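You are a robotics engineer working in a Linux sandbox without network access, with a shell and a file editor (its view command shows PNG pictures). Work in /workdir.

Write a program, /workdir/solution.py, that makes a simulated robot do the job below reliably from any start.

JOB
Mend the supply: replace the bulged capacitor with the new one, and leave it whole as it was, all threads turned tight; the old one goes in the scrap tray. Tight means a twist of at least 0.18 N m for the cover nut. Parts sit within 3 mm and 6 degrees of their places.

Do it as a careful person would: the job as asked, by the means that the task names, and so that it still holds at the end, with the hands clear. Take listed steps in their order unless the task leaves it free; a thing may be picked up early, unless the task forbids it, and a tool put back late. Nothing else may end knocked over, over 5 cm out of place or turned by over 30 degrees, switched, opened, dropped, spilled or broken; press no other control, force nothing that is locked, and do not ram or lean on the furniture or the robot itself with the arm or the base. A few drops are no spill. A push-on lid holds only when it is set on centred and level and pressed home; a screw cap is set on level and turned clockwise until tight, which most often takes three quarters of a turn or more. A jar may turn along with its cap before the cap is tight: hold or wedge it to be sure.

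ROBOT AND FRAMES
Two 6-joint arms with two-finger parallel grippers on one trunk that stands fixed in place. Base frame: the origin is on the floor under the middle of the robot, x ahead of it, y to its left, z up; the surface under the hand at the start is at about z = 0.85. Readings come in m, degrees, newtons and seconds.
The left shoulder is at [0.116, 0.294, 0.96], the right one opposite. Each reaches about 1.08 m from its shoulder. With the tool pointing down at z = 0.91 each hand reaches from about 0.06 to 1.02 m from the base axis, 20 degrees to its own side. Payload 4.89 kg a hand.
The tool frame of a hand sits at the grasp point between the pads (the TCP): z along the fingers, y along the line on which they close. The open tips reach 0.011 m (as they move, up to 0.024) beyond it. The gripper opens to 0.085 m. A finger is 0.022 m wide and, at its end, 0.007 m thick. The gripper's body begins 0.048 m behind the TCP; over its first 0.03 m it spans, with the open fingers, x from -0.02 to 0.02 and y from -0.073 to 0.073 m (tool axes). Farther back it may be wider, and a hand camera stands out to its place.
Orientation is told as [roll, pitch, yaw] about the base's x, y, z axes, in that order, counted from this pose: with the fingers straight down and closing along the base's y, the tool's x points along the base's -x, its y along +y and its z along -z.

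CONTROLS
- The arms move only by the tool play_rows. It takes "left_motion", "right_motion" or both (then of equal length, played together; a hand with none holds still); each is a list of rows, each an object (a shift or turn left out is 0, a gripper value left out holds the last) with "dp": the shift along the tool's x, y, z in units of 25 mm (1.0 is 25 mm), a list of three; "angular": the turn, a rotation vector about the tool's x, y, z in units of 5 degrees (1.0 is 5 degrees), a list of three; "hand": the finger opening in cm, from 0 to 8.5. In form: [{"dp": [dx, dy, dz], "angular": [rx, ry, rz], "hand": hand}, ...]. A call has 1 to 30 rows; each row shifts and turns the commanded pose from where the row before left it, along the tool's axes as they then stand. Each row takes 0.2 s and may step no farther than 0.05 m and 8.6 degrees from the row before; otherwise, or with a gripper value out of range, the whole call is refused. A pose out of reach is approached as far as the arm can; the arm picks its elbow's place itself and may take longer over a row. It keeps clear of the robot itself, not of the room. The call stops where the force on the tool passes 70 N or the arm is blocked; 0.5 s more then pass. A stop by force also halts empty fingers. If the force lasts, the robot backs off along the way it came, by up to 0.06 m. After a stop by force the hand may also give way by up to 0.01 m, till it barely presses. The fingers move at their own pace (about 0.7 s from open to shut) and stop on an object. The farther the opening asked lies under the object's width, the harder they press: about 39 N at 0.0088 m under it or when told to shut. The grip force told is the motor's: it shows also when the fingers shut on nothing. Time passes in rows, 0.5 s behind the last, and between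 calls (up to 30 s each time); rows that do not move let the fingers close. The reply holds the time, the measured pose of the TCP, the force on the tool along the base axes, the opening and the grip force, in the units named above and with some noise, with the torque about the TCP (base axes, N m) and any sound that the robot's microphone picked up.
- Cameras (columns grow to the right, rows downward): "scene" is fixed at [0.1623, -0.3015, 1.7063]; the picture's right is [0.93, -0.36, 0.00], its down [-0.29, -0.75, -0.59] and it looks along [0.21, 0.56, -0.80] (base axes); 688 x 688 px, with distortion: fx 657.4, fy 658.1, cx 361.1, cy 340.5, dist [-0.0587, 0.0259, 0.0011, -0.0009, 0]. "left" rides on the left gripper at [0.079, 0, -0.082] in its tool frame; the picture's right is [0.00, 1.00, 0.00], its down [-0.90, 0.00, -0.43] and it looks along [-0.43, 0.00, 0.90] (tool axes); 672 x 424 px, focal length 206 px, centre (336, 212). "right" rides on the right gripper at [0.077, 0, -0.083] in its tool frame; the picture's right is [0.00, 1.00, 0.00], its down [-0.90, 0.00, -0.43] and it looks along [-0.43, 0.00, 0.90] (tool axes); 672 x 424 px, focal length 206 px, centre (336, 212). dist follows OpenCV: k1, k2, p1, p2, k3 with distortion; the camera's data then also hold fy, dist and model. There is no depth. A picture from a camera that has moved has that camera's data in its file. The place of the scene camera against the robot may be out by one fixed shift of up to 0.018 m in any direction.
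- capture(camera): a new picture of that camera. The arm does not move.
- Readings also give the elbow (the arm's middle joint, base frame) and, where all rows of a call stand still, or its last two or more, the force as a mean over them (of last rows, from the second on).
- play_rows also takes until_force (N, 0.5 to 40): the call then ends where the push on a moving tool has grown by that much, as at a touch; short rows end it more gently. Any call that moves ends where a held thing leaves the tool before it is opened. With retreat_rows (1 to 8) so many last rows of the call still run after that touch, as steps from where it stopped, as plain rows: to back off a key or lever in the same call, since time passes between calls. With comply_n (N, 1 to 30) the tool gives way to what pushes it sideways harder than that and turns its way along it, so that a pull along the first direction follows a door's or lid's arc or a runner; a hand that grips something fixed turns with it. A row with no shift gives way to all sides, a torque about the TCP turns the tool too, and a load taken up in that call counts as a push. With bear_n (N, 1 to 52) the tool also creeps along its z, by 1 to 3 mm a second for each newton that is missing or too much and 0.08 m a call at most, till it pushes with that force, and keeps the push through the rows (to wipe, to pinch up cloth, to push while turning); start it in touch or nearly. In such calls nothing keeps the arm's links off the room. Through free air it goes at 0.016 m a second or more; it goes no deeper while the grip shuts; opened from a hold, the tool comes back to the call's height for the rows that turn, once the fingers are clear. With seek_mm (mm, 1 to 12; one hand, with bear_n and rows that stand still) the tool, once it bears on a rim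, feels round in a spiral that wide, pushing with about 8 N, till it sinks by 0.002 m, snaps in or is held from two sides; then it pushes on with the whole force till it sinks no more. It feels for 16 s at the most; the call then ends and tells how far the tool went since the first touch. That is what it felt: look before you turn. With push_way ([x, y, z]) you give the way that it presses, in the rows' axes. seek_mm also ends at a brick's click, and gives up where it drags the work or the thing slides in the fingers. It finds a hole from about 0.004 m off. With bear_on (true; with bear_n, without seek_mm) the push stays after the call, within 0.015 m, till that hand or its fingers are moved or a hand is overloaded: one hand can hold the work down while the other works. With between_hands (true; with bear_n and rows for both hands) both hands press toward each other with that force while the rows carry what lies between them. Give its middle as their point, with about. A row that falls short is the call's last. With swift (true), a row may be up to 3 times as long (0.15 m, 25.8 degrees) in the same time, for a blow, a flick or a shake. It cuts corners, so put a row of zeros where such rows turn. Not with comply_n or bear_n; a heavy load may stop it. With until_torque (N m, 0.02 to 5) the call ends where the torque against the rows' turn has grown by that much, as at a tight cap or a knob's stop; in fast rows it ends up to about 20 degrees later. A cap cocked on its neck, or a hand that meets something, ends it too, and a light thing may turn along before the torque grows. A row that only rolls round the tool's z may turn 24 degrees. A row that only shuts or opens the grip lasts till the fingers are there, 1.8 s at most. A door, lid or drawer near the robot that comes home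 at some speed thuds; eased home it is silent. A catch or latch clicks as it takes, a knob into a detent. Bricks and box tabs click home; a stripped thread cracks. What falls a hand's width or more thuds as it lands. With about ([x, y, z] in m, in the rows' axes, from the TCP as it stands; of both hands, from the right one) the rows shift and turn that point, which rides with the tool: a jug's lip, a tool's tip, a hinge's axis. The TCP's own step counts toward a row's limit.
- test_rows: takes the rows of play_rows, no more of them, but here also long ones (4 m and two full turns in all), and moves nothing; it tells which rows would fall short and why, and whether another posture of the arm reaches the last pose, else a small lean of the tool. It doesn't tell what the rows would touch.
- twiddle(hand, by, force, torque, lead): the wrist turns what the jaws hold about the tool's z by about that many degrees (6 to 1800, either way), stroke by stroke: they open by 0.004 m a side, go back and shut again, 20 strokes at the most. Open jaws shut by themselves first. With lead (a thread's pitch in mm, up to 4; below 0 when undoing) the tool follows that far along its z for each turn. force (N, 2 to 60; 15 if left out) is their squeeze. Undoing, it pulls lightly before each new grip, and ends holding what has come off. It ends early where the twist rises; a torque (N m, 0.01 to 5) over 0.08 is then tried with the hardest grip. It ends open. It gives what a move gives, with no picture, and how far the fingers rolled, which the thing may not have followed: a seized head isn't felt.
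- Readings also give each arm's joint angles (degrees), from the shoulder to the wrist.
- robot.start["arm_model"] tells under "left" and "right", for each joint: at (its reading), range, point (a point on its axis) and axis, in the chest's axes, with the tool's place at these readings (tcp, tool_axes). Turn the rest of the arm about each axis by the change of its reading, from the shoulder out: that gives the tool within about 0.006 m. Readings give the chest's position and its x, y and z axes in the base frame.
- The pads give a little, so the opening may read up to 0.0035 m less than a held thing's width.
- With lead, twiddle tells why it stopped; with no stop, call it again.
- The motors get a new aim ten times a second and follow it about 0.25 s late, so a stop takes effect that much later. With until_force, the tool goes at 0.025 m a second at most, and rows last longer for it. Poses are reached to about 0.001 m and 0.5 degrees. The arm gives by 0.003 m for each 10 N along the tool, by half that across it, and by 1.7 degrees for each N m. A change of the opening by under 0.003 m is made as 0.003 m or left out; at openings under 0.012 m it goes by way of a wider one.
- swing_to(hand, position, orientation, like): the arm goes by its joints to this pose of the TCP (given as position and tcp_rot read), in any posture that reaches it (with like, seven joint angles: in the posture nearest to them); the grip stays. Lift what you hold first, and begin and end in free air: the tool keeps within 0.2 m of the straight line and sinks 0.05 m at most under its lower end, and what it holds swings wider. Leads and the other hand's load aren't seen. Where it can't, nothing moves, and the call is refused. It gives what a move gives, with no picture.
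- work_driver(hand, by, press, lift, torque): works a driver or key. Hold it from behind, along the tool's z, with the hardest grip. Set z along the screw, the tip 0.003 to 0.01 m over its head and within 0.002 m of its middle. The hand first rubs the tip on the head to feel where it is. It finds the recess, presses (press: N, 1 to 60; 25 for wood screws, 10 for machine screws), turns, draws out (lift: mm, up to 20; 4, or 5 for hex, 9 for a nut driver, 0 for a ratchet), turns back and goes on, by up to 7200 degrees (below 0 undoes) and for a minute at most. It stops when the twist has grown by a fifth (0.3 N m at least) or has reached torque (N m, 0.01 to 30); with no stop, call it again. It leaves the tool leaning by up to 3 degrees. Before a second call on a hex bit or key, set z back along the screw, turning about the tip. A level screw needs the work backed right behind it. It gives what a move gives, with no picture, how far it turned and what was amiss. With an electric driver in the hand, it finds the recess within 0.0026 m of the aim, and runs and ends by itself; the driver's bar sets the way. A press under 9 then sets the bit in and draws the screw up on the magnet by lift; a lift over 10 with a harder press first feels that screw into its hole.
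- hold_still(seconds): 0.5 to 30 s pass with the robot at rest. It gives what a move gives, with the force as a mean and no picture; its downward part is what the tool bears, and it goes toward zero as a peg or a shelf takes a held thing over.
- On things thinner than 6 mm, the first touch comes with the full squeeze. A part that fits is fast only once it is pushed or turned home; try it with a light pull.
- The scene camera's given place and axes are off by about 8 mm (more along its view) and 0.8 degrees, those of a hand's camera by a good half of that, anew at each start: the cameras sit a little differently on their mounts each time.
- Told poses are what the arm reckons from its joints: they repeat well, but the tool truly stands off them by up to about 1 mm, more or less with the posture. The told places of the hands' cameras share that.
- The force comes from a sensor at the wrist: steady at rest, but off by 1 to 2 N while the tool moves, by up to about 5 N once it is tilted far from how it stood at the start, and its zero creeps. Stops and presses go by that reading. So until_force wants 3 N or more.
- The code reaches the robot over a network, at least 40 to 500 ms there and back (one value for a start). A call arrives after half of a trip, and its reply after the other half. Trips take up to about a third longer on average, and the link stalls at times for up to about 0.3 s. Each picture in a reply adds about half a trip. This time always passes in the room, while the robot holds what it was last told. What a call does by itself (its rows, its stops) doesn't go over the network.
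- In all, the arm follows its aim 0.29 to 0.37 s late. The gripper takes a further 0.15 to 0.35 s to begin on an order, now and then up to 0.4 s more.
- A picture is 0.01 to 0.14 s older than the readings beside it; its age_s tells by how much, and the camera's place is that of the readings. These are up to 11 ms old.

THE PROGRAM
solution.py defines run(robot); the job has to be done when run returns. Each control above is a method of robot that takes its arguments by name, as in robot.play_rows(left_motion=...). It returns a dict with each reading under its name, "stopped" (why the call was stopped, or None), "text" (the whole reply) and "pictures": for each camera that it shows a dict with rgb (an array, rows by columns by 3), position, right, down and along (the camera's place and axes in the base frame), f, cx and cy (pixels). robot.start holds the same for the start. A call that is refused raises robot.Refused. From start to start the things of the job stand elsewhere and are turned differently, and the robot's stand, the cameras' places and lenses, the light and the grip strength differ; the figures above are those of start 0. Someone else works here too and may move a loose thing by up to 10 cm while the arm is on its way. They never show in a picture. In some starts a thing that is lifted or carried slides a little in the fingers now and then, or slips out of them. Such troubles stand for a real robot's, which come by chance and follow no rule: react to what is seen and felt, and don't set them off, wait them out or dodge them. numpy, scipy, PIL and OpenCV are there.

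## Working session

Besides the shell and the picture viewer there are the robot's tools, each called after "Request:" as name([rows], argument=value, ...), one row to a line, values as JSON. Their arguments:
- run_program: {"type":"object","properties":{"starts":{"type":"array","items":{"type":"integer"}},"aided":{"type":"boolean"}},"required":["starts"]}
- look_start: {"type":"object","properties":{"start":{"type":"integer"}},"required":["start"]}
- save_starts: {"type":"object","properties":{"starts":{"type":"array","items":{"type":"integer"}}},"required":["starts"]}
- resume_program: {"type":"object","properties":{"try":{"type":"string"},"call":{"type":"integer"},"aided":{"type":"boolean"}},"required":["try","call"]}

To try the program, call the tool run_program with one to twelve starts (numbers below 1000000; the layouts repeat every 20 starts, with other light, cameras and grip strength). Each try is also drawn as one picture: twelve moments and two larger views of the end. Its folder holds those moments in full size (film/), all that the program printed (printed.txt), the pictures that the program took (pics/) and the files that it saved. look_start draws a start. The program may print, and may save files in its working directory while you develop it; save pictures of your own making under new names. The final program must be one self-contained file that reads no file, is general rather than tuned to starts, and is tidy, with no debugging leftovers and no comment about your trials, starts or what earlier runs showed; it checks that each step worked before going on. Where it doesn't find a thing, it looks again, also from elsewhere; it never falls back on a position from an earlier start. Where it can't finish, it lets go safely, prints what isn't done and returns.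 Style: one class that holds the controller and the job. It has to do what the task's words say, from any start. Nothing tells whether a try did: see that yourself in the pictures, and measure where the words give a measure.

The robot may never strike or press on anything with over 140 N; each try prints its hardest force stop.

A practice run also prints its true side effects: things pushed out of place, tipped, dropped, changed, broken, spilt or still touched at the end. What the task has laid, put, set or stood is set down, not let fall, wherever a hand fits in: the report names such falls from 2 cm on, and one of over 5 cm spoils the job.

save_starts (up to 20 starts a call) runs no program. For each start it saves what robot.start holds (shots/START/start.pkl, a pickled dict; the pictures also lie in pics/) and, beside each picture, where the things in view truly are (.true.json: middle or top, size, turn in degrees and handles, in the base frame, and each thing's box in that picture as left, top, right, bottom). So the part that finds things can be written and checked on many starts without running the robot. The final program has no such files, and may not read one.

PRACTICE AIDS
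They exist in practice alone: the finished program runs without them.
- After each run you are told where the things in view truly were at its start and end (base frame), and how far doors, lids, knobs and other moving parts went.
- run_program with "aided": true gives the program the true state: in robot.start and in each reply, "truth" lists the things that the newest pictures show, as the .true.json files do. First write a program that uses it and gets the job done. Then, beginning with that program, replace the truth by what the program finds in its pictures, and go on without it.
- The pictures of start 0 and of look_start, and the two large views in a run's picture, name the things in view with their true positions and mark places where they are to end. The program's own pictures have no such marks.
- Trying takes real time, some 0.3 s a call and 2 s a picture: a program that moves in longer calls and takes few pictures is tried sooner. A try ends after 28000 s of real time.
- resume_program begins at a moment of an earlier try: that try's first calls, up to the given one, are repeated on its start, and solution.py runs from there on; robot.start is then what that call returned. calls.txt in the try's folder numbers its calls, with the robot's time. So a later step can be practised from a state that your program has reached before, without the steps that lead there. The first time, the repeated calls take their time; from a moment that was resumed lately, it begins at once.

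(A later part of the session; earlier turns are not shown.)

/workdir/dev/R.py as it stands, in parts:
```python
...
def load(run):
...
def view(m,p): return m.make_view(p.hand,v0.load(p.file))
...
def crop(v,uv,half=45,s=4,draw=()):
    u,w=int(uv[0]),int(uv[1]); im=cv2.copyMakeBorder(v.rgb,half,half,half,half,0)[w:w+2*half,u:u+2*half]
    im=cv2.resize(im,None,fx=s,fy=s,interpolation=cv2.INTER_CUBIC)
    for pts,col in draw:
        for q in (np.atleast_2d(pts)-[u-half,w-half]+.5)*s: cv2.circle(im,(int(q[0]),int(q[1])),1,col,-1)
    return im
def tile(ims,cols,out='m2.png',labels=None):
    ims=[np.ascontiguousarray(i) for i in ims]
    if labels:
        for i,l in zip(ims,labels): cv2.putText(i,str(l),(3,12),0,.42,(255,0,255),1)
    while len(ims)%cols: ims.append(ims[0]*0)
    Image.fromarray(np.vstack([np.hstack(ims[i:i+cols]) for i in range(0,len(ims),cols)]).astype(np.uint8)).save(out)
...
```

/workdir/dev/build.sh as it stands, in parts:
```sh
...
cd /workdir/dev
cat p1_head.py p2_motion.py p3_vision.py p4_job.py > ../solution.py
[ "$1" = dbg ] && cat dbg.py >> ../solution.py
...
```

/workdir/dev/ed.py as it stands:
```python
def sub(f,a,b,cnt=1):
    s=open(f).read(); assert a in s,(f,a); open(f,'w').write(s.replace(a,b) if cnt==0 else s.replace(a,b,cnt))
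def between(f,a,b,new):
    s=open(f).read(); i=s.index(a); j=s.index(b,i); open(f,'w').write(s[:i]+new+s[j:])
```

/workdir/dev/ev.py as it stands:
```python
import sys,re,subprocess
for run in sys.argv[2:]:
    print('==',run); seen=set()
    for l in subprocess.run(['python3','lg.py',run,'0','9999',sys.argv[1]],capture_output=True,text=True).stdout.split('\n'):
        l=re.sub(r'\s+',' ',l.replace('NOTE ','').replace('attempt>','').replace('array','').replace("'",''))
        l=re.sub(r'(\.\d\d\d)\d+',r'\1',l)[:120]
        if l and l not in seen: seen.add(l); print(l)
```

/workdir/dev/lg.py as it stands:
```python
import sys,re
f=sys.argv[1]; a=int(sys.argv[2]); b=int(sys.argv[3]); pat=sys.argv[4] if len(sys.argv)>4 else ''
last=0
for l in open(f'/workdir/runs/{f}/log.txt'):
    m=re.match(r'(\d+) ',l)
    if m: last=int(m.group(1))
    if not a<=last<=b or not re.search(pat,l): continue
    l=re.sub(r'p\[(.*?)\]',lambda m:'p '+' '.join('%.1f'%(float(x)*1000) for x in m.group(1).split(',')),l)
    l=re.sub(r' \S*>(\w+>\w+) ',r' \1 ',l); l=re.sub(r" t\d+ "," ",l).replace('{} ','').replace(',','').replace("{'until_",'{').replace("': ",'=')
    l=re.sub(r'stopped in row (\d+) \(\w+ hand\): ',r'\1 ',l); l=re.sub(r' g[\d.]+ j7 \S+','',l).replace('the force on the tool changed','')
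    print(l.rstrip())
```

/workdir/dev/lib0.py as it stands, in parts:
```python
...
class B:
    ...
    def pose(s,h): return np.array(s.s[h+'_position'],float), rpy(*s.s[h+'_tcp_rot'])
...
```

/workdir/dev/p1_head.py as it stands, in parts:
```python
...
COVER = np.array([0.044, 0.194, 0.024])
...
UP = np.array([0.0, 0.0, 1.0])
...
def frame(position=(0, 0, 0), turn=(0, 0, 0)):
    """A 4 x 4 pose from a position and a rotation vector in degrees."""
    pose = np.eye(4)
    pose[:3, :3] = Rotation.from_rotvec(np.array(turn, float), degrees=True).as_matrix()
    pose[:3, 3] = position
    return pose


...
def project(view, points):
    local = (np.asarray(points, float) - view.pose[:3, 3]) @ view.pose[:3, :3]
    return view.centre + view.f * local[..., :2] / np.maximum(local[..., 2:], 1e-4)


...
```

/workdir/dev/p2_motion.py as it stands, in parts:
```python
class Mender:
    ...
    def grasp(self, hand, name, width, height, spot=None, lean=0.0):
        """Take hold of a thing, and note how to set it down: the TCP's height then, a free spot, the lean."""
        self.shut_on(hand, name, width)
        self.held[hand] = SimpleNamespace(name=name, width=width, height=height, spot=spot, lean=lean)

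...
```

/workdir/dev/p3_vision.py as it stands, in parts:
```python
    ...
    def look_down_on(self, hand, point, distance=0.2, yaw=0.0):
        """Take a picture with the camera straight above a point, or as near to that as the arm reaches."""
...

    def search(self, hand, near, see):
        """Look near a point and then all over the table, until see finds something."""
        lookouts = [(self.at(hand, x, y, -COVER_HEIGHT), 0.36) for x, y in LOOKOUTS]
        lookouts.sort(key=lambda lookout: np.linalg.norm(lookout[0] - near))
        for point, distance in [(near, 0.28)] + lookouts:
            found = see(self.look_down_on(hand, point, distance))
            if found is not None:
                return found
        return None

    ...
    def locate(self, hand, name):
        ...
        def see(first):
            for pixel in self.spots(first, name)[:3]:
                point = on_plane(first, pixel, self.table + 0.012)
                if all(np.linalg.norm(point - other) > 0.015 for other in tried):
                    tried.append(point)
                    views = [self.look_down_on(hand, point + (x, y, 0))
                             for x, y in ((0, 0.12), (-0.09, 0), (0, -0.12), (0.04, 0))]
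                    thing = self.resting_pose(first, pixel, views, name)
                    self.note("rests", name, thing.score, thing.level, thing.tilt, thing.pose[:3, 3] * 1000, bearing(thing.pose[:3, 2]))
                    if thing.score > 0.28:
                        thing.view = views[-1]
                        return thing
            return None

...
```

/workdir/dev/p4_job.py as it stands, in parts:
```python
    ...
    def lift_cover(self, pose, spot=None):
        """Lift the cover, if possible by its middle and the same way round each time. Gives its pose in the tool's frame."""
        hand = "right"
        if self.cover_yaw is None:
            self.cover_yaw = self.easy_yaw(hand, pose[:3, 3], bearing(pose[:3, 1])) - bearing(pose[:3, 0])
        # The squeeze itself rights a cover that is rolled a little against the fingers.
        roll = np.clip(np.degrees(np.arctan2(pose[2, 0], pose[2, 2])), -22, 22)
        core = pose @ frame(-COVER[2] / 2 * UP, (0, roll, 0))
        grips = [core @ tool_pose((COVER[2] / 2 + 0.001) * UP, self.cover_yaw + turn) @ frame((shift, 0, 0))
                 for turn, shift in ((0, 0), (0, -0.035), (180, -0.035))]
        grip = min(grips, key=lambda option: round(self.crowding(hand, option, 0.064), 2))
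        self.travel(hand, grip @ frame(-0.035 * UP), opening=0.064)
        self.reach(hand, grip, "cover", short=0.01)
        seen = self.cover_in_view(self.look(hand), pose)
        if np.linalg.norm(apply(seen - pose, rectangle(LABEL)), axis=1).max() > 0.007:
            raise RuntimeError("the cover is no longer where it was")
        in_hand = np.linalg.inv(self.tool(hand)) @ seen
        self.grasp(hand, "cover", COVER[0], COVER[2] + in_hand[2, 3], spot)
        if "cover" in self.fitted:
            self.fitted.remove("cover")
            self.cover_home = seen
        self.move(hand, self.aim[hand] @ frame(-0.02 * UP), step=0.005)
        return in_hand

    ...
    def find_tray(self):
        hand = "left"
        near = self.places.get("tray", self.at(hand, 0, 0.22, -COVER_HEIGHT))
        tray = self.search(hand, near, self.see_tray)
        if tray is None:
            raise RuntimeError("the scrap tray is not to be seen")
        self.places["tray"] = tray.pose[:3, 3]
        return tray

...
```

Request:
run_program(starts=[2,4,7,8], aided=true)

```text
start 2: the program ran to its end; ended at 1377 s after 936 calls; force stops 0; side effects: ps nut1 on the floor; picture: runs/028_start2/film.png
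truly, at the start (base frame, m): capacitor cover middle [0.416, 0.06, 0.908], turned -90.0 degrees; smoothing capacitor middle [0.416, 0.106, 0.89], turned -90.0 degrees; new capacitor middle [0.498, -0.14, 0.862], turned -98.0 degrees; smoothing capacitor middle [0.416, 0.014, 0.89], turned -90.0 degrees; cover nut middle [0.416, 0.142, 0.928], turned -90.0 degrees; cover nut middle [0.416, -0.022, 0.928], turned -90.0 degrees; bulged capacitor middle [0.416, 0.06, 0.89], turned -90.0 degrees; scrap tray top [0.432, 0.282, 0.854], turned -66.0 degrees; print key middle [0.631, 0.335, 0.907], slid to -0.0 (shut 0.0, open 0.002); printer switch middle [0.633, 0.267, 0.913], slid to 0.0 (shut 0.0, open 0.014); tester cover middle [0.614, -0.078, 0.92], turned to -0.0 degrees (shut 0.0, open 100.0); printer lid middle [0.703, 0.3, 0.908], turned to -0.0 degrees (shut 0.0, open 100.0); label printer middle [0.661, 0.3, 0.877], turned -90.0 degrees; tester start key middle [0.608, -0.165, 0.902], slid to -0.0 (shut 0.0, open 0.002); small foam holder middle [0.443, -0.149, 0.86], turned -71.0 degrees; tester switch middle [0.605, -0.213, 0.908], slid to 0.0 (shut 0.0, open 0.014)
truly, at the end (base frame, m): capacitor cover middle [0.416, 0.06, 0.908], turned -90.0 degrees; smoothing capacitor middle [0.416, 0.106, 0.89], turned -90.0 degrees; new capacitor middle [0.498, -0.14, 0.862], turned -98.0 degrees; smoothing capacitor middle [0.416, 0.014, 0.89], turned -90.0 degrees; cover nut middle [-1.677, -0.743, 0.013], turned 21.0 degrees; cover nut middle [0.526, -0.35, 0.858], turned -33.0 degrees; bulged capacitor middle [0.416, 0.06, 0.89], turned -90.0 degrees; scrap tray top [0.432, 0.282, 0.854], turned -66.0 degrees; scrap tray middle [0.432, 0.282, 0.863],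 turned -66.0 degrees; label printer middle [0.661, 0.3, 0.877], turned -90.0 degrees; tester switch middle [0.605, -0.213, 0.908], slid to 0.0 (shut 0.0, open 0.014); tester start key middle [0.608, -0.165, 0.902], slid to -0.0 (shut 0.0, open 0.002); small foam holder middle [0.443, -0.149, 0.86], turned -71.0 degrees; tester dial middle [0.668, -0.175, 0.909], turned to 0.0 degrees (shut 0.0, open 120.0)
truly, parts that move: print key slides from 0 (shut) to 2 (open) mm: -0 at the start, -0 to -0 on the way, -0 at the end; printer switch slides from 0 (shut) to 14 (open) mm: 0 at the start, 0 to 0 on the way, 0 at the end; tester cover turns from 0 (shut) to 100 (open) degrees: -0 at the start, -0 to -0 on the way, -0 at the end; printer lid turns from 0 (shut) to 100 (open) degrees: -0 at the start, -0 to -0 on the way, -0 at the end; tester start key slides from 0 (shut) to 2 (open) mm: -0 at the start, -0 to -0 on the way, -0 at the end; tester switch slides from 0 (shut) to 14 (open) mm: 0 at the start, 0 to 0 on the way, 0 at the end; parts scale tare button slides from 0 (shut) to 2 (open) mm: -0 at the start, -0 to -0 on the way, -0 at the end; tester dial turns from 0 (shut) to 120 (open) degrees: 0 at the start, 0 to 0 on the way, 0 at the end
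Trouble: the left nut slipped out of the right hand
Trouble: the left nut is not to be seen
Trouble: the left nut is not to be seen
Trouble: the left nut is not to be seen
Trouble: the left nut is not to be seen
Trouble: the left nut is not to be seen
Trouble: the left nut is not to be seen
Trouble: the left nut is not to be seen
Not done: take off the left nut, take off the cover, scrap the old capacitor, read the socket's polarity, plug in the new capacitor, put on the cover, tighten the left nut, tighten the right nut

start 4: the program ran to its end; ended at 965 s after 467 calls; force stops 0; side effects: none; picture: runs/028_start4/film.png
truly, at the start (base frame, m): capacitor cover middle [0.416, -0.04, 0.908], turned -90.0 degrees; smoothing capacitor middle [0.416, 0.006, 0.89], turned -90.0 degrees; new capacitor middle [0.343, -0.178, 0.862], turned -16.0 degrees; smoothing capacitor middle [0.416, -0.086, 0.89], turned -90.0 degrees; cover nut middle [0.416, 0.042, 0.928], turned -90.0 degrees; cover nut middle [0.416, -0.122, 0.928], turned -90.0 degrees; bulged capacitor middle [0.416, -0.04, 0.89], turned -90.0 degrees; scrap tray top [0.472, 0.145, 0.854], turned -90.0 degrees; printer switch middle [0.633, 0.167, 0.913], slid to 0.0 (shut 0.0, open 0.014); print key middle [0.631, 0.235, 0.907], slid to -0.0 (shut 0.0, open 0.002); tester switch middle [0.605, -0.313, 0.908], slid to 0.0 (shut 0.0, open 0.014); printer lid middle [0.703, 0.2, 0.908], turned to -0.0 degrees (shut 0.0, open 100.0); tester start key middle [0.608, -0.265, 0.902], slid to -0.0 (shut 0.0, open 0.002); scrap tray middle [0.472, 0.145, 0.863], turned -90.0 degrees; label printer middle [0.661, 0.2, 0.877], turned -90.0 degrees; tester cover middle [0.614, -0.178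, 0.92], turned to -0.0 degrees (shut 0.0, open 100.0)
truly, at the end (base frame, m): capacitor cover middle [0.416, -0.041, 0.908], turned -90.0 degrees; smoothing capacitor middle [0.416, 0.006, 0.89], turned -90.0 degrees; new capacitor middle [0.416, -0.04, 0.89], turned -90.0 degrees; smoothing capacitor middle [0.416, -0.086, 0.89], turned -90.0 degrees; cover nut middle [0.416, 0.042, 0.928], turned 20.0 degrees; cover nut middle [0.416, -0.122, 0.928], turned 105.0 degrees; bulged capacitor middle [0.47, 0.163, 0.867], turned -179.0 degrees; scrap tray top [0.472, 0.146, 0.854], turned -90.0 degrees; tester switch middle [0.605, -0.313, 0.908], slid to 0.0 (shut 0.0, open 0.014); 1000 microfarad 16 volt radial capacitor middle [0.62, 0.401, 0.86], turned 0.0 degrees; 1000 microfarad 16 volt radial capacitor middle [0.62, 0.375, 0.86], turned 8.0 degrees; reject tray middle [0.62, 0.375, 0.861], turned -90.0 degrees; 1000 microfarad 16 volt radial capacitor middle [0.62, 0.349, 0.86], turned 16.0 degrees; tester start key middle [0.608, -0.265, 0.902], slid to -0.0 (shut 0.0, open 0.002); small foam holder middle [0.501, -0.257, 0.86], turned -77.0 degrees; tester dial middle [0.668, -0.275, 0.909], turned to 0.0 degrees (shut 0.0, open 120.0)
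truly, parts that move: printer switch slides from 0 (shut) to 14 (open) mm: 0 at the start, 0 to 0 on the way, 0 at the end; print key slides from 0 (shut) to 2 (open) mm: -0 at the start, -0 to -0 on the way, -0 at the end; tester switch slides from 0 (shut) to 14 (open) mm: 0 at the start, 0 to 0 on the way, 0 at the end; printer lid turns from 0 (shut) to 100 (open) degrees: -0 at the start, -0 to -0 on the way, -0 at the end; tester start key slides from 0 (shut) to 2 (open) mm: -0 at the start, -0 to -0 on the way, -0 at the end; tester cover turns from 0 (shut) to 100 (open) degrees: -0 at the start, -0 to -0 on the way, -0 at the end; tester dial turns from 0 (shut) to 120 (open) degrees: 0 at the start, 0 to 0 on the way, 0 at the end; parts scale tare button slides from 0 (shut) to 2 (open) mm: -0 at the start, -0 to -0 on the way, -0 at the end
Trouble: the left nut slipped out of the right hand
Trouble: the cover slipped out of the right hand
Trouble: the cover slipped out of the right hand
Trouble: the left nut slipped out of the right hand
Done.

start 7: the program ran to its end; ended at 712 s after 346 calls; force stops 0; side effects: none; picture: runs/028_start7/film.png
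truly, at the start (base frame, m): capacitor cover middle [0.366, 0.01, 0.908], turned -90.0 degrees; smoothing capacitor middle [0.366, 0.056, 0.89], turned -90.0 degrees; new capacitor middle [0.369, -0.213, 0.862], turned -53.0 degrees; smoothing capacitor middle [0.366, -0.036, 0.89], turned -90.0 degrees; cover nut middle [0.366, 0.092, 0.928], turned -90.0 degrees; cover nut middle [0.366, -0.072, 0.928], turned -90.0 degrees; bulged capacitor middle [0.366, 0.01, 0.89], turned -90.0 degrees; scrap tray top [0.348, 0.245, 0.854], turned -74.0 degrees; tester cover middle [0.564, -0.128, 0.92], turned to -0.0 degrees (shut 0.0, open 100.0); tester start key middle [0.558, -0.215, 0.902], slid to -0.0 (shut 0.0, open 0.002); tester switch middle [0.555, -0.263, 0.908], slid to 0.0 (shut 0.0, open 0.014); tester dial middle [0.618, -0.225, 0.909], turned to 0.0 degrees (shut 0.0, open 120.0); capacitor tester middle [0.61, -0.19, 0.9], turned -90.0 degrees; print key middle [0.581, 0.285, 0.907], slid to -0.0 (shut 0.0, open 0.002); printer switch middle [0.583, 0.217, 0.913], slid to 0.0 (shut 0.0, open 0.014); printer lid middle [0.653, 0.25, 0.908], turned to -0.0 degrees (shut 0.0, open 100.0)
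truly, at the end (base frame, m): capacitor cover middle [0.359, -0.27, 0.873], turned -114.0 degrees; smoothing capacitor middle [0.366, 0.056, 0.89], turned -90.0 degrees; new capacitor middle [0.402, -0.219, 0.862], turned -33.0 degrees; smoothing capacitor middle [0.366, -0.036, 0.89], turned -90.0 degrees; cover nut middle [0.478, -0.474, 0.858], turned -124.0 degrees; cover nut middle [0.477, -0.4, 0.858], turned -34.0 degrees; bulged capacitor middle [0.366, 0.01, 0.89], turned -90.0 degrees; scrap tray top [0.348, 0.245, 0.854], turned -74.0 degrees; reject tray middle [0.57, 0.425, 0.861], turned -90.0 degrees; 1000 microfarad 16 volt radial capacitor middle [0.57, 0.399, 0.86], turned 16.0 degrees; print key middle [0.581, 0.285, 0.907], slid to -0.0 (shut 0.0, open 0.002); tester switch middle [0.555, -0.263, 0.908], slid to 0.0 (shut 0.0, open 0.014); tester start key middle [0.558, -0.215, 0.902], slid to -0.0 (shut 0.0, open 0.002); printer switch middle [0.583, 0.217, 0.913], slid to 0.0 (shut 0.0, open 0.014); tester dial middle [0.618, -0.225, 0.909], turned to 0.0 degrees (shut 0.0, open 120.0); scrap tray middle [0.348, 0.245, 0.863], turned -74.0 degrees
truly, parts that move: tester cover turns from 0 (shut) to 100 (open) degrees: -0 at the start, -0 to -0 on the way, -0 at the end; tester start key slides from 0 (shut) to 2 (open) mm: -0 at the start, -0 to -0 on the way, -0 at the end; tester switch slides from 0 (shut) to 14 (open) mm: 0 at the start, 0 to 0 on the way, 0 at the end; tester dial turns from 0 (shut) to 120 (open) degrees: 0 at the start, 0 to 0 on the way, 0 at the end; print key slides from 0 (shut) to 2 (open) mm: -0 at the start, -0 to -0 on the way, -0 at the end; printer switch slides from 0 (shut) to 14 (open) mm: 0 at the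 start, 0 to 0 on the way, 0 at the end; printer lid turns from 0 (shut) to 100 (open) degrees: -0 at the start, -0 to -0 on the way, -0 at the end; parts scale tare button slides from 0 (shut) to 2 (open) mm: -0 at the start, -0 to -0 on the way, -0 at the end
Trouble: the left nut slipped out of the right hand
Trouble: the cover slipped out of the right hand
Trouble: the grip on the cover failed
Trouble: the grip on the cover failed
Trouble: the grip on the cover failed
Trouble: the grip on the cover failed
Trouble: the grip on the cover failed
Trouble: the grip on the cover failed
Trouble: the grip on the cover failed
Not done: take off the cover, scrap the old capacitor, read the socket's polarity, plug in the new capacitor, put on the cover, tighten the left nut, tighten the right nut

start 8: the program ran to its end; ended at 1131 s after 509 calls; force stops 0; side effects: none; picture: runs/028_start8/film.png
truly, at the start (base frame, m): capacitor cover middle [0.466, 0.01, 0.908], turned -90.0 degrees; smoothing capacitor middle [0.466, 0.056, 0.89], turned -90.0 degrees; new capacitor middle [0.456, -0.234, 0.862], turned 175.0 degrees; smoothing capacitor middle [0.466, -0.036, 0.89], turned -90.0 degrees; cover nut middle [0.466, 0.092, 0.928], turned -90.0 degrees; cover nut middle [0.466, -0.072, 0.928], turned -90.0 degrees; bulged capacitor middle [0.466, 0.01, 0.89], turned -90.0 degrees; scrap tray top [0.463, 0.216, 0.854], turned -74.0 degrees; tester switch middle [0.655, -0.263, 0.908], slid to 0.0 (shut 0.0, open 0.014); print key middle [0.681, 0.285, 0.907], slid to -0.0 (shut 0.0, open 0.002); printer switch middle [0.683, 0.217, 0.913], slid to 0.0 (shut 0.0, open 0.014); tester start key middle [0.658, -0.215, 0.902], slid to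 -0.0 (shut 0.0, open 0.002); tester dial middle [0.718, -0.225, 0.909], turned to 0.0 degrees (shut 0.0, open 120.0); tester cover middle [0.664, -0.128, 0.92], turned to -0.0 degrees (shut 0.0, open 100.0); printer lid middle [0.753, 0.25, 0.908], turned to -0.0 degrees (shut 0.0, open 100.0); small foam holder middle [0.566, -0.202, 0.86], turned -117.0 degrees
truly, at the end (base frame, m): capacitor cover middle [0.465, 0.01, 0.908], turned -90.0 degrees; smoothing capacitor middle [0.466, 0.056, 0.89], turned -90.0 degrees; new capacitor middle [0.466, 0.01, 0.89], turned -90.0 degrees; smoothing capacitor middle [0.466, -0.036, 0.89], turned -90.0 degrees; cover nut middle [0.466, 0.092, 0.928], turned -4.0 degrees; cover nut middle [0.466, -0.072, 0.928], turned 117.0 degrees; bulged capacitor middle [0.458, 0.234, 0.867], turned -164.0 degrees; scrap tray top [0.463, 0.216, 0.854], turned -74.0 degrees; 1000 microfarad 16 volt radial capacitor middle [0.67, 0.425, 0.86], turned 8.0 degrees; reject tray middle [0.67, 0.425, 0.861], turned -90.0 degrees; 1000 microfarad 16 volt radial capacitor middle [0.67, 0.399, 0.86], turned 16.0 degrees; tester switch middle [0.655, -0.263, 0.908], slid to 0.0 (shut 0.0, open 0.014); print key middle [0.681, 0.285, 0.907], slid to -0.0 (shut 0.0, open 0.002); scrap tray middle [0.463, 0.216, 0.863], turned -74.0 degrees; small foam holder middle [0.566, -0.202, 0.86], turned -117.0 degrees; tester start key middle [0.658, -0.215, 0.902], slid to -0.0 (shut 0.0, open 0.002)
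truly, parts that move: tester switch slides from 0 (shut) to 14 (open) mm: 0 at the start, 0 to 0 on the way, 0 at the end; print key slides from 0 (shut) to 2 (open) mm: -0 at the start, -0 to -0 on the way, -0 at the end; printer switch slides from 0 (shut) to 14 (open) mm: 0 at the start, 0 to 0 on the way, 0 at the end; tester start key slides from 0 (shut) to 2 (open) mm: -0 at the start, -0 to -0 on the way, -0 at the end; tester dial turns from 0 (shut) to 120 (open) degrees: 0 at the start, 0 to 0 on the way, 0 at the end; tester cover turns from 0 (shut) to 100 (open) degrees: -0 at the start, -0 to -0 on the way, -0 at the end; printer lid turns from 0 (shut) to 100 (open) degrees: -0 at the start, -0 to -0 on the way, -0 at the end; parts scale tare button slides from 0 (shut) to 2 (open) mm: -0 at the start, -0 to -0 on the way, -0 at the end
Trouble: the right nut slipped out of the right hand
Trouble: the left nut slipped out of the right hand
Trouble: the cover slipped out of the right hand
Trouble: the cover slipped out of the right hand
Done.
```

```bash
cd /workdir/dev; python3 ev.py 'NOTE (DROP|rests|loose|cover at|cover high|cover off|tight)|test drop' 028_start4 028_start7 028_start8; python3 ev.py 'DROP|test drop' 028_start2; grep "NOTE rests" ../runs/028_start2/log.txt | awk '{print $5}' | sort -r | head -3; python3 lg.py 028_start7 0 999 'lift_cover|reach|shut_on' | tail -8 | cut -c1-140; cat > t8.py <<'E'
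from R import *
m,P=load('028_start7'); ps=[p for p in P if 'take_off_cover' in p.where][-7:]
t=[t for t in ps[0].truth if t['name']=='capacitor cover'][0]; print(t)
tile([crop(v,project(v,t['centre']),150,1) for v in (view(m,p) for p in ps)],4)
E
python3 t8.py
```

```text
== 028_start4
DROP (take_off_nut left nut right) take_off_nut>park>set_down>travel>move
107 r travel>move p 433.2 -43.7 970.8 r[-0.3 -0.2 141.9] F[0.1 0.0 0.2] M[0.0 0.01 0.01] w0.0 STOP test drop
rests left nut 0.421 0.07 45 [432.503 -10.486 931.292] -60.0
loose left nut (120.000 ([17.320 10. -0. ])) 0.028 30
rests left nut 0.723 0.0 0 [ 527.838 -511.951 859.039] 0.0
DROP (take_off_cover cover right) take_off_cover>park>set_down>travel>move
158 r travel>move p 406.9 -153.5 970.9 r[-0.1 -0.1 90.4] F[0.0 -0.3 -0.5] M[0.05 0.0 -0.01] w0.0 STOP test drop
cover at 4 [416.01 -95.61 929.63 -7.95 0.35 1.39]
cover at 4 [ 388.78 -323.39 874.7 -0.18 1. -0.08]
rests new capacitor 0.521 0.0 90 [ 339.534 -177.226 862.839] 165.0
cover at 4 [ 388.65 -323.57 874.79 -0.01 1.28 -0.11]
DROP (put_on_cover cover right) put_on_cover>travel>rise>move
293 r rise>move p 388.0 -323.1 970.1 r[0.0 0.1 89.6] F[-0.4 0.2 0.2] M[-0.03 -0.04 -0.03] w0.0 STOP test drop
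cover at 4 [ 388.15 -323.12 874.97 0. 1.06 -1.27]
cover high -0.000 [0. 0. 0.] [ -0.33 -0.32 0.29 0.03 0.66 -89.86]
cover off [ 0.44 -0.85 0.02 0.03 -0.11 0.02]
rests left nut 0.720 0.0 0 [ 527.876 -511.955 859.039] 0.0
DROP (put_on_nut left nut right) put_on_nut>set_on_stud>travel>rise>move
341 r rise>move p 528.2 -512.5 933.5 r[-0.1 0.1 -0.2] F[-0.2 -0.9 0.2] M[0.09 -0.03 -0.03] w0.0 STOP test drop
rests left nut 0.770 0.0 0 [ 526.154 -514.522 859.039] 0.0
tight 0.427 -0.25
rests right nut 0.767 0.0 0 [ 527.302 -449.997 859.039] 0.0
tight 0.284 -0.35
== 028_start7
DROP (take_off_nut left nut right) take_off_nut>park>set_down>travel>move
107 r travel>move p 476.6 -473.6 971.1 r[-0.2 -0.1 -90.0] F[0.8 0.2 -0.7] M[-0.04 0.13 0.0] w0.0 STOP test drop
rests left nut 0.722 0.0 180 [ 515.291 -445.005 857.127] 0.0
loose left nut (150.0 ([10. 17.320 -0. ])) 0.025 60
rests left nut 0.735 0.0 90 [ 454.902 -315.141 862.627] 90.0
loose left nut (-90.000 ([20. -0. 0.])) 0.022 60
rests left nut 0.760 0.0 0 [ 478.810 -474.059 858.127] 0.0
DROP (take_off_cover cover right) take_off_cover>park>set_down>travel>move
185 r travel>move p 367.2 -275.6 970.1 r[-0.1 -0.2 90.0] F[0.3 -0.1 -1.0] M[-0.01 0.07 -0.01] w0.0 STOP test drop
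cover at 4 [ 350.06 -266.5 882.73 -14.52 -33.57 -23.31]
cover at 4 [ 350.96 -266.72 882.79 -14.34 -33.24 -23.15]
cover at 4 [ 351.04 -266.96 882.86 -14.37 -33.15 -23.18]
cover at 4 [ 351.56 -267.18 882.7 -14.32 -33.22 -23.2 ]
cover at 4 [ 351.87 -267.25 882.78 -14.3 -33.21 -23.25]
cover at 4 [ 351.77 -267.16 882.73 -14.4 -33.15 -23.32]
cover at 4 [ 352.2 -267.3 882.86 -14.47 -32.92 -23.52]
== 028_start8
DROP (take_off_nut right nut right) take_off_nut>park>set_down>travel>move
67 r travel>move p 502.3 -181.4 969.6 r[-0.2 0.1 143.5] F[-0.4 0.6 -0.4] M[-0.07 -0.05 0.0] w0.0 STOP test drop
rests right nut 0.534 0.0 180 [ 605.123 -109.126 856.495] 0.0
loose right nut (3.552e-15 ([ 0. -20. 0.])) 0.025 60
rests right nut 0.687 0.0 90 [ 581.291 -381.930 861.995] 90.0
loose right nut (-90.000 ([-20. 0. 0.])) 0.021 60
rests right nut 0.645 0.0 0 [ 574.657 -439.957 857.495] 0.0
DROP (take_off_nut left nut right) take_off_nut>park>set_down>travel>move
170 r travel>move p 542.3 -231.6 969.0 r[0.1 0.0 -6.9] F[0.3 0.3 0.2] M[-0.05 0.07 0.0] w0.0 STOP test drop
rests left nut 0.361 0.0 90 [ 525.337 -199.659 861.995] 150.0
loose left nut (-29.999 ([-10. -17.320 0. ])) 0.021 60
rests left nut 0.668 0.0 0 [ 576.789 -359.658 857.495] 0.0
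DROP (take_off_cover cover right) take_off_cover>lift_cover>move
220 r lift_cover>move p 466.1 9.8 943.8 r[-0.1 -0.1 90.1] F[-0.7 -0.5 8.2] M[-0.04 0.06 -0.02] w0.0 STOP test drop
cover at 4 [466.18 9.87 919.65 -0.1 0.89 0.32]
cover at 4 [ 465.22 -377.5 873.54 -0.24 1.66 -0. ]
rests new capacitor 0.378 0.0 90 [ 458.651 -233.311 861.295] 0.0
cover at 4 [ 465.27 -377.42 873.88 -0.05 0.7 -0.03]
DROP (put_on_cover cover right) put_on_cover>travel>move
356 r travel>move p 465.6 -169.1 969.0 r[0.0 0.2 89.9] F[0.1 -0.3 0.0] M[0.03 0.02 -0.03] w0.0 STOP test drop
cover at 4 [ 466.9 -244.31 873.49 -0.16 0.84 8.69]
cover high -0.000 [0. 0. 0.] [ 1.26 0.66 -0.13 0.26 -0.04 -90.32]
cover off [-0.96 0.82 0. 0.02 -0. 0.07]
rests left nut 0.663 0.0 0 [ 576.789 -359.693 857.495] 0.0
tight 0.391 -0.24
rests right nut 0.649 0.0 0 [ 574.613 -440.016 857.495] 0.0
tight 0.391 -0.29
== 028_start2
DROP (take_off_nut left nut right) take_off_nut>park>set_down>travel>move
106 r travel>move p 476.5 -173.4 970.5 r[0.0 -0.3 33.4] F[-0.5 -0.5 0.6] M[0.05 -0.07 0.01] w0.0 STOP test drop
0.26
0.2597
0.2544
315 r shut_on>fingers p 355.5 -269.1 886.3 r[-14.0 -0.2 66.6] F[-0.2 0.3 5.1] M[-0.23 0.22 -0.04] w0.0497
316 r shut_on>fingers p 355.4 -269.1 886.2 r[-14.0 -0.2 66.5] F[0.7 -0.2 -0.6] M[0.01 0.09 0.04] w0.0565
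333 r travel>move p 348.5 -266.0 985.9 r[-14.0 0.4 66.2] F[0.4 1.2 0.1] M[-0.17 0.07 -0.03] w0.0644
334 r travel>move p 348.3 -265.1 919.6 r[-14.0 0.0 66.5] F[0.6 0.6 0.8] M[-0.11 0.13 -0.02] w0.0644
335 r reach>feel {force=4.0} p 356.3 -268.3 885.8 r[-14.0 0.0 66.5] F[0.8 0.5 0.2] M[-0.09 0.12 -0.01] w0.0644
336 PIC right attempt>take_off_cover>lay_cover_flat>lift_cover>look
337 r shut_on>fingers p 356.2 -268.3 886.0 r[-14.0 0.0 66.5] F[0.2 0.5 0.4] M[-0.03 0.08 0.01] w0.0497
338 r shut_on>fingers p 356.2 -268.3 886.0 r[-14.0 0.0 66.5] F[0.2 0.5 0.6] M[-0.08 0.06 0.0] w0.0565
{'name': 'capacitor cover', 'centre': [0.358, -0.27, 0.873], 'size': [0.194, 0.044, 0.024], 'yaw': -114.0, 'tilt': 37, 'foot_top_z': [0.85, 0.895]}
```

View /workdir/dev/m2.png

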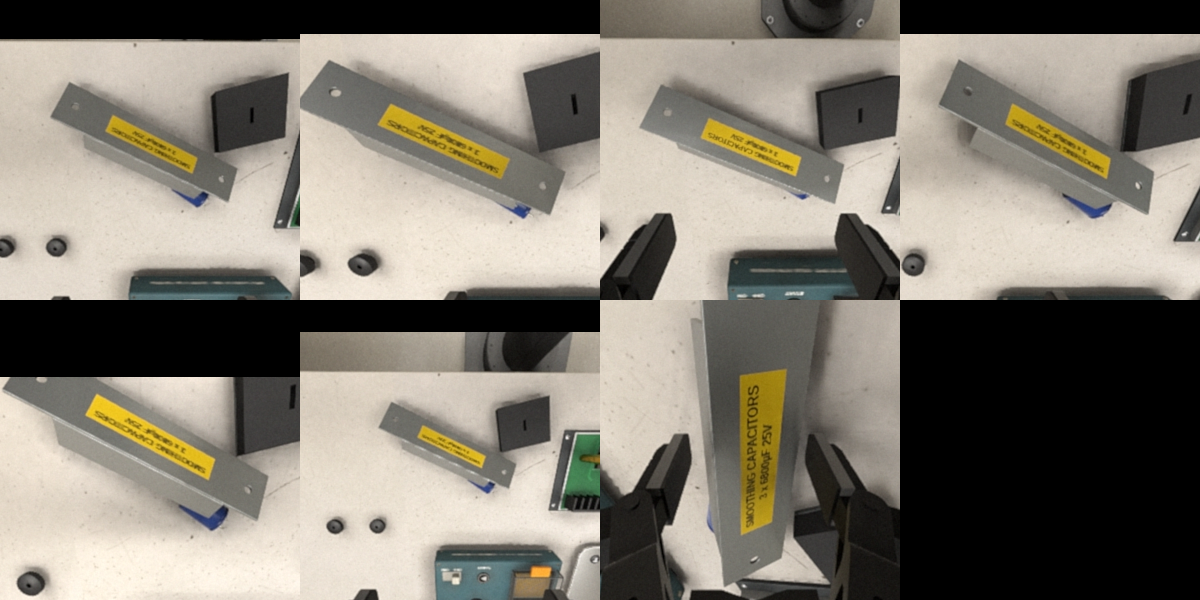

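```bash
cd /workdir/dev; cat > o4.py <<'E'
from ed import *
between('p4_job.py','        # The squeeze itself','        grips = [core','''        # The fingers lean with a cover that lies rolled over, but only so far; it is then wider between them.
        roll = np.degrees(np.arctan2(pose[2, 0], pose[2, 2]))
        skew = roll - np.clip(roll, -30, 30)
        core = pose @ frame(-COVER[2] / 2 * UP, (0, skew, 0))
''')
sub('p4_job.py','self.grasp(hand, "cover", COVER[0], ','self.grasp(hand, "cover", COVER[0] + min(0.0004 * abs(skew), 0.003), ')
sub('p3_vision.py','def search(self, hand, near, see):','def search(self, hand, near, see, distance=0.28):')
sub('p3_vision.py','''        for point, distance in [(near, 0.28)] + lookouts:
            found = see(self.look_down_on(hand, point, distance))''','''        for lookout in [(near, distance)] + lookouts:
            found = see(self.look_down_on(hand, *lookout))''')
sub('p4_job.py','self.search(hand, near, self.see_tray)','self.search(hand, near, self.see_tray, 0.21)')
sub('p3_vision.py','thing.score > 0.28','thing.score > 0.29')
E
python3 o4.py; sed -i 's/^DROPS = .*/DROPS = ["capacitor", "cover"]/' dbg.py; ./build.sh dbg
```

```text
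1426 ../solution.py
```

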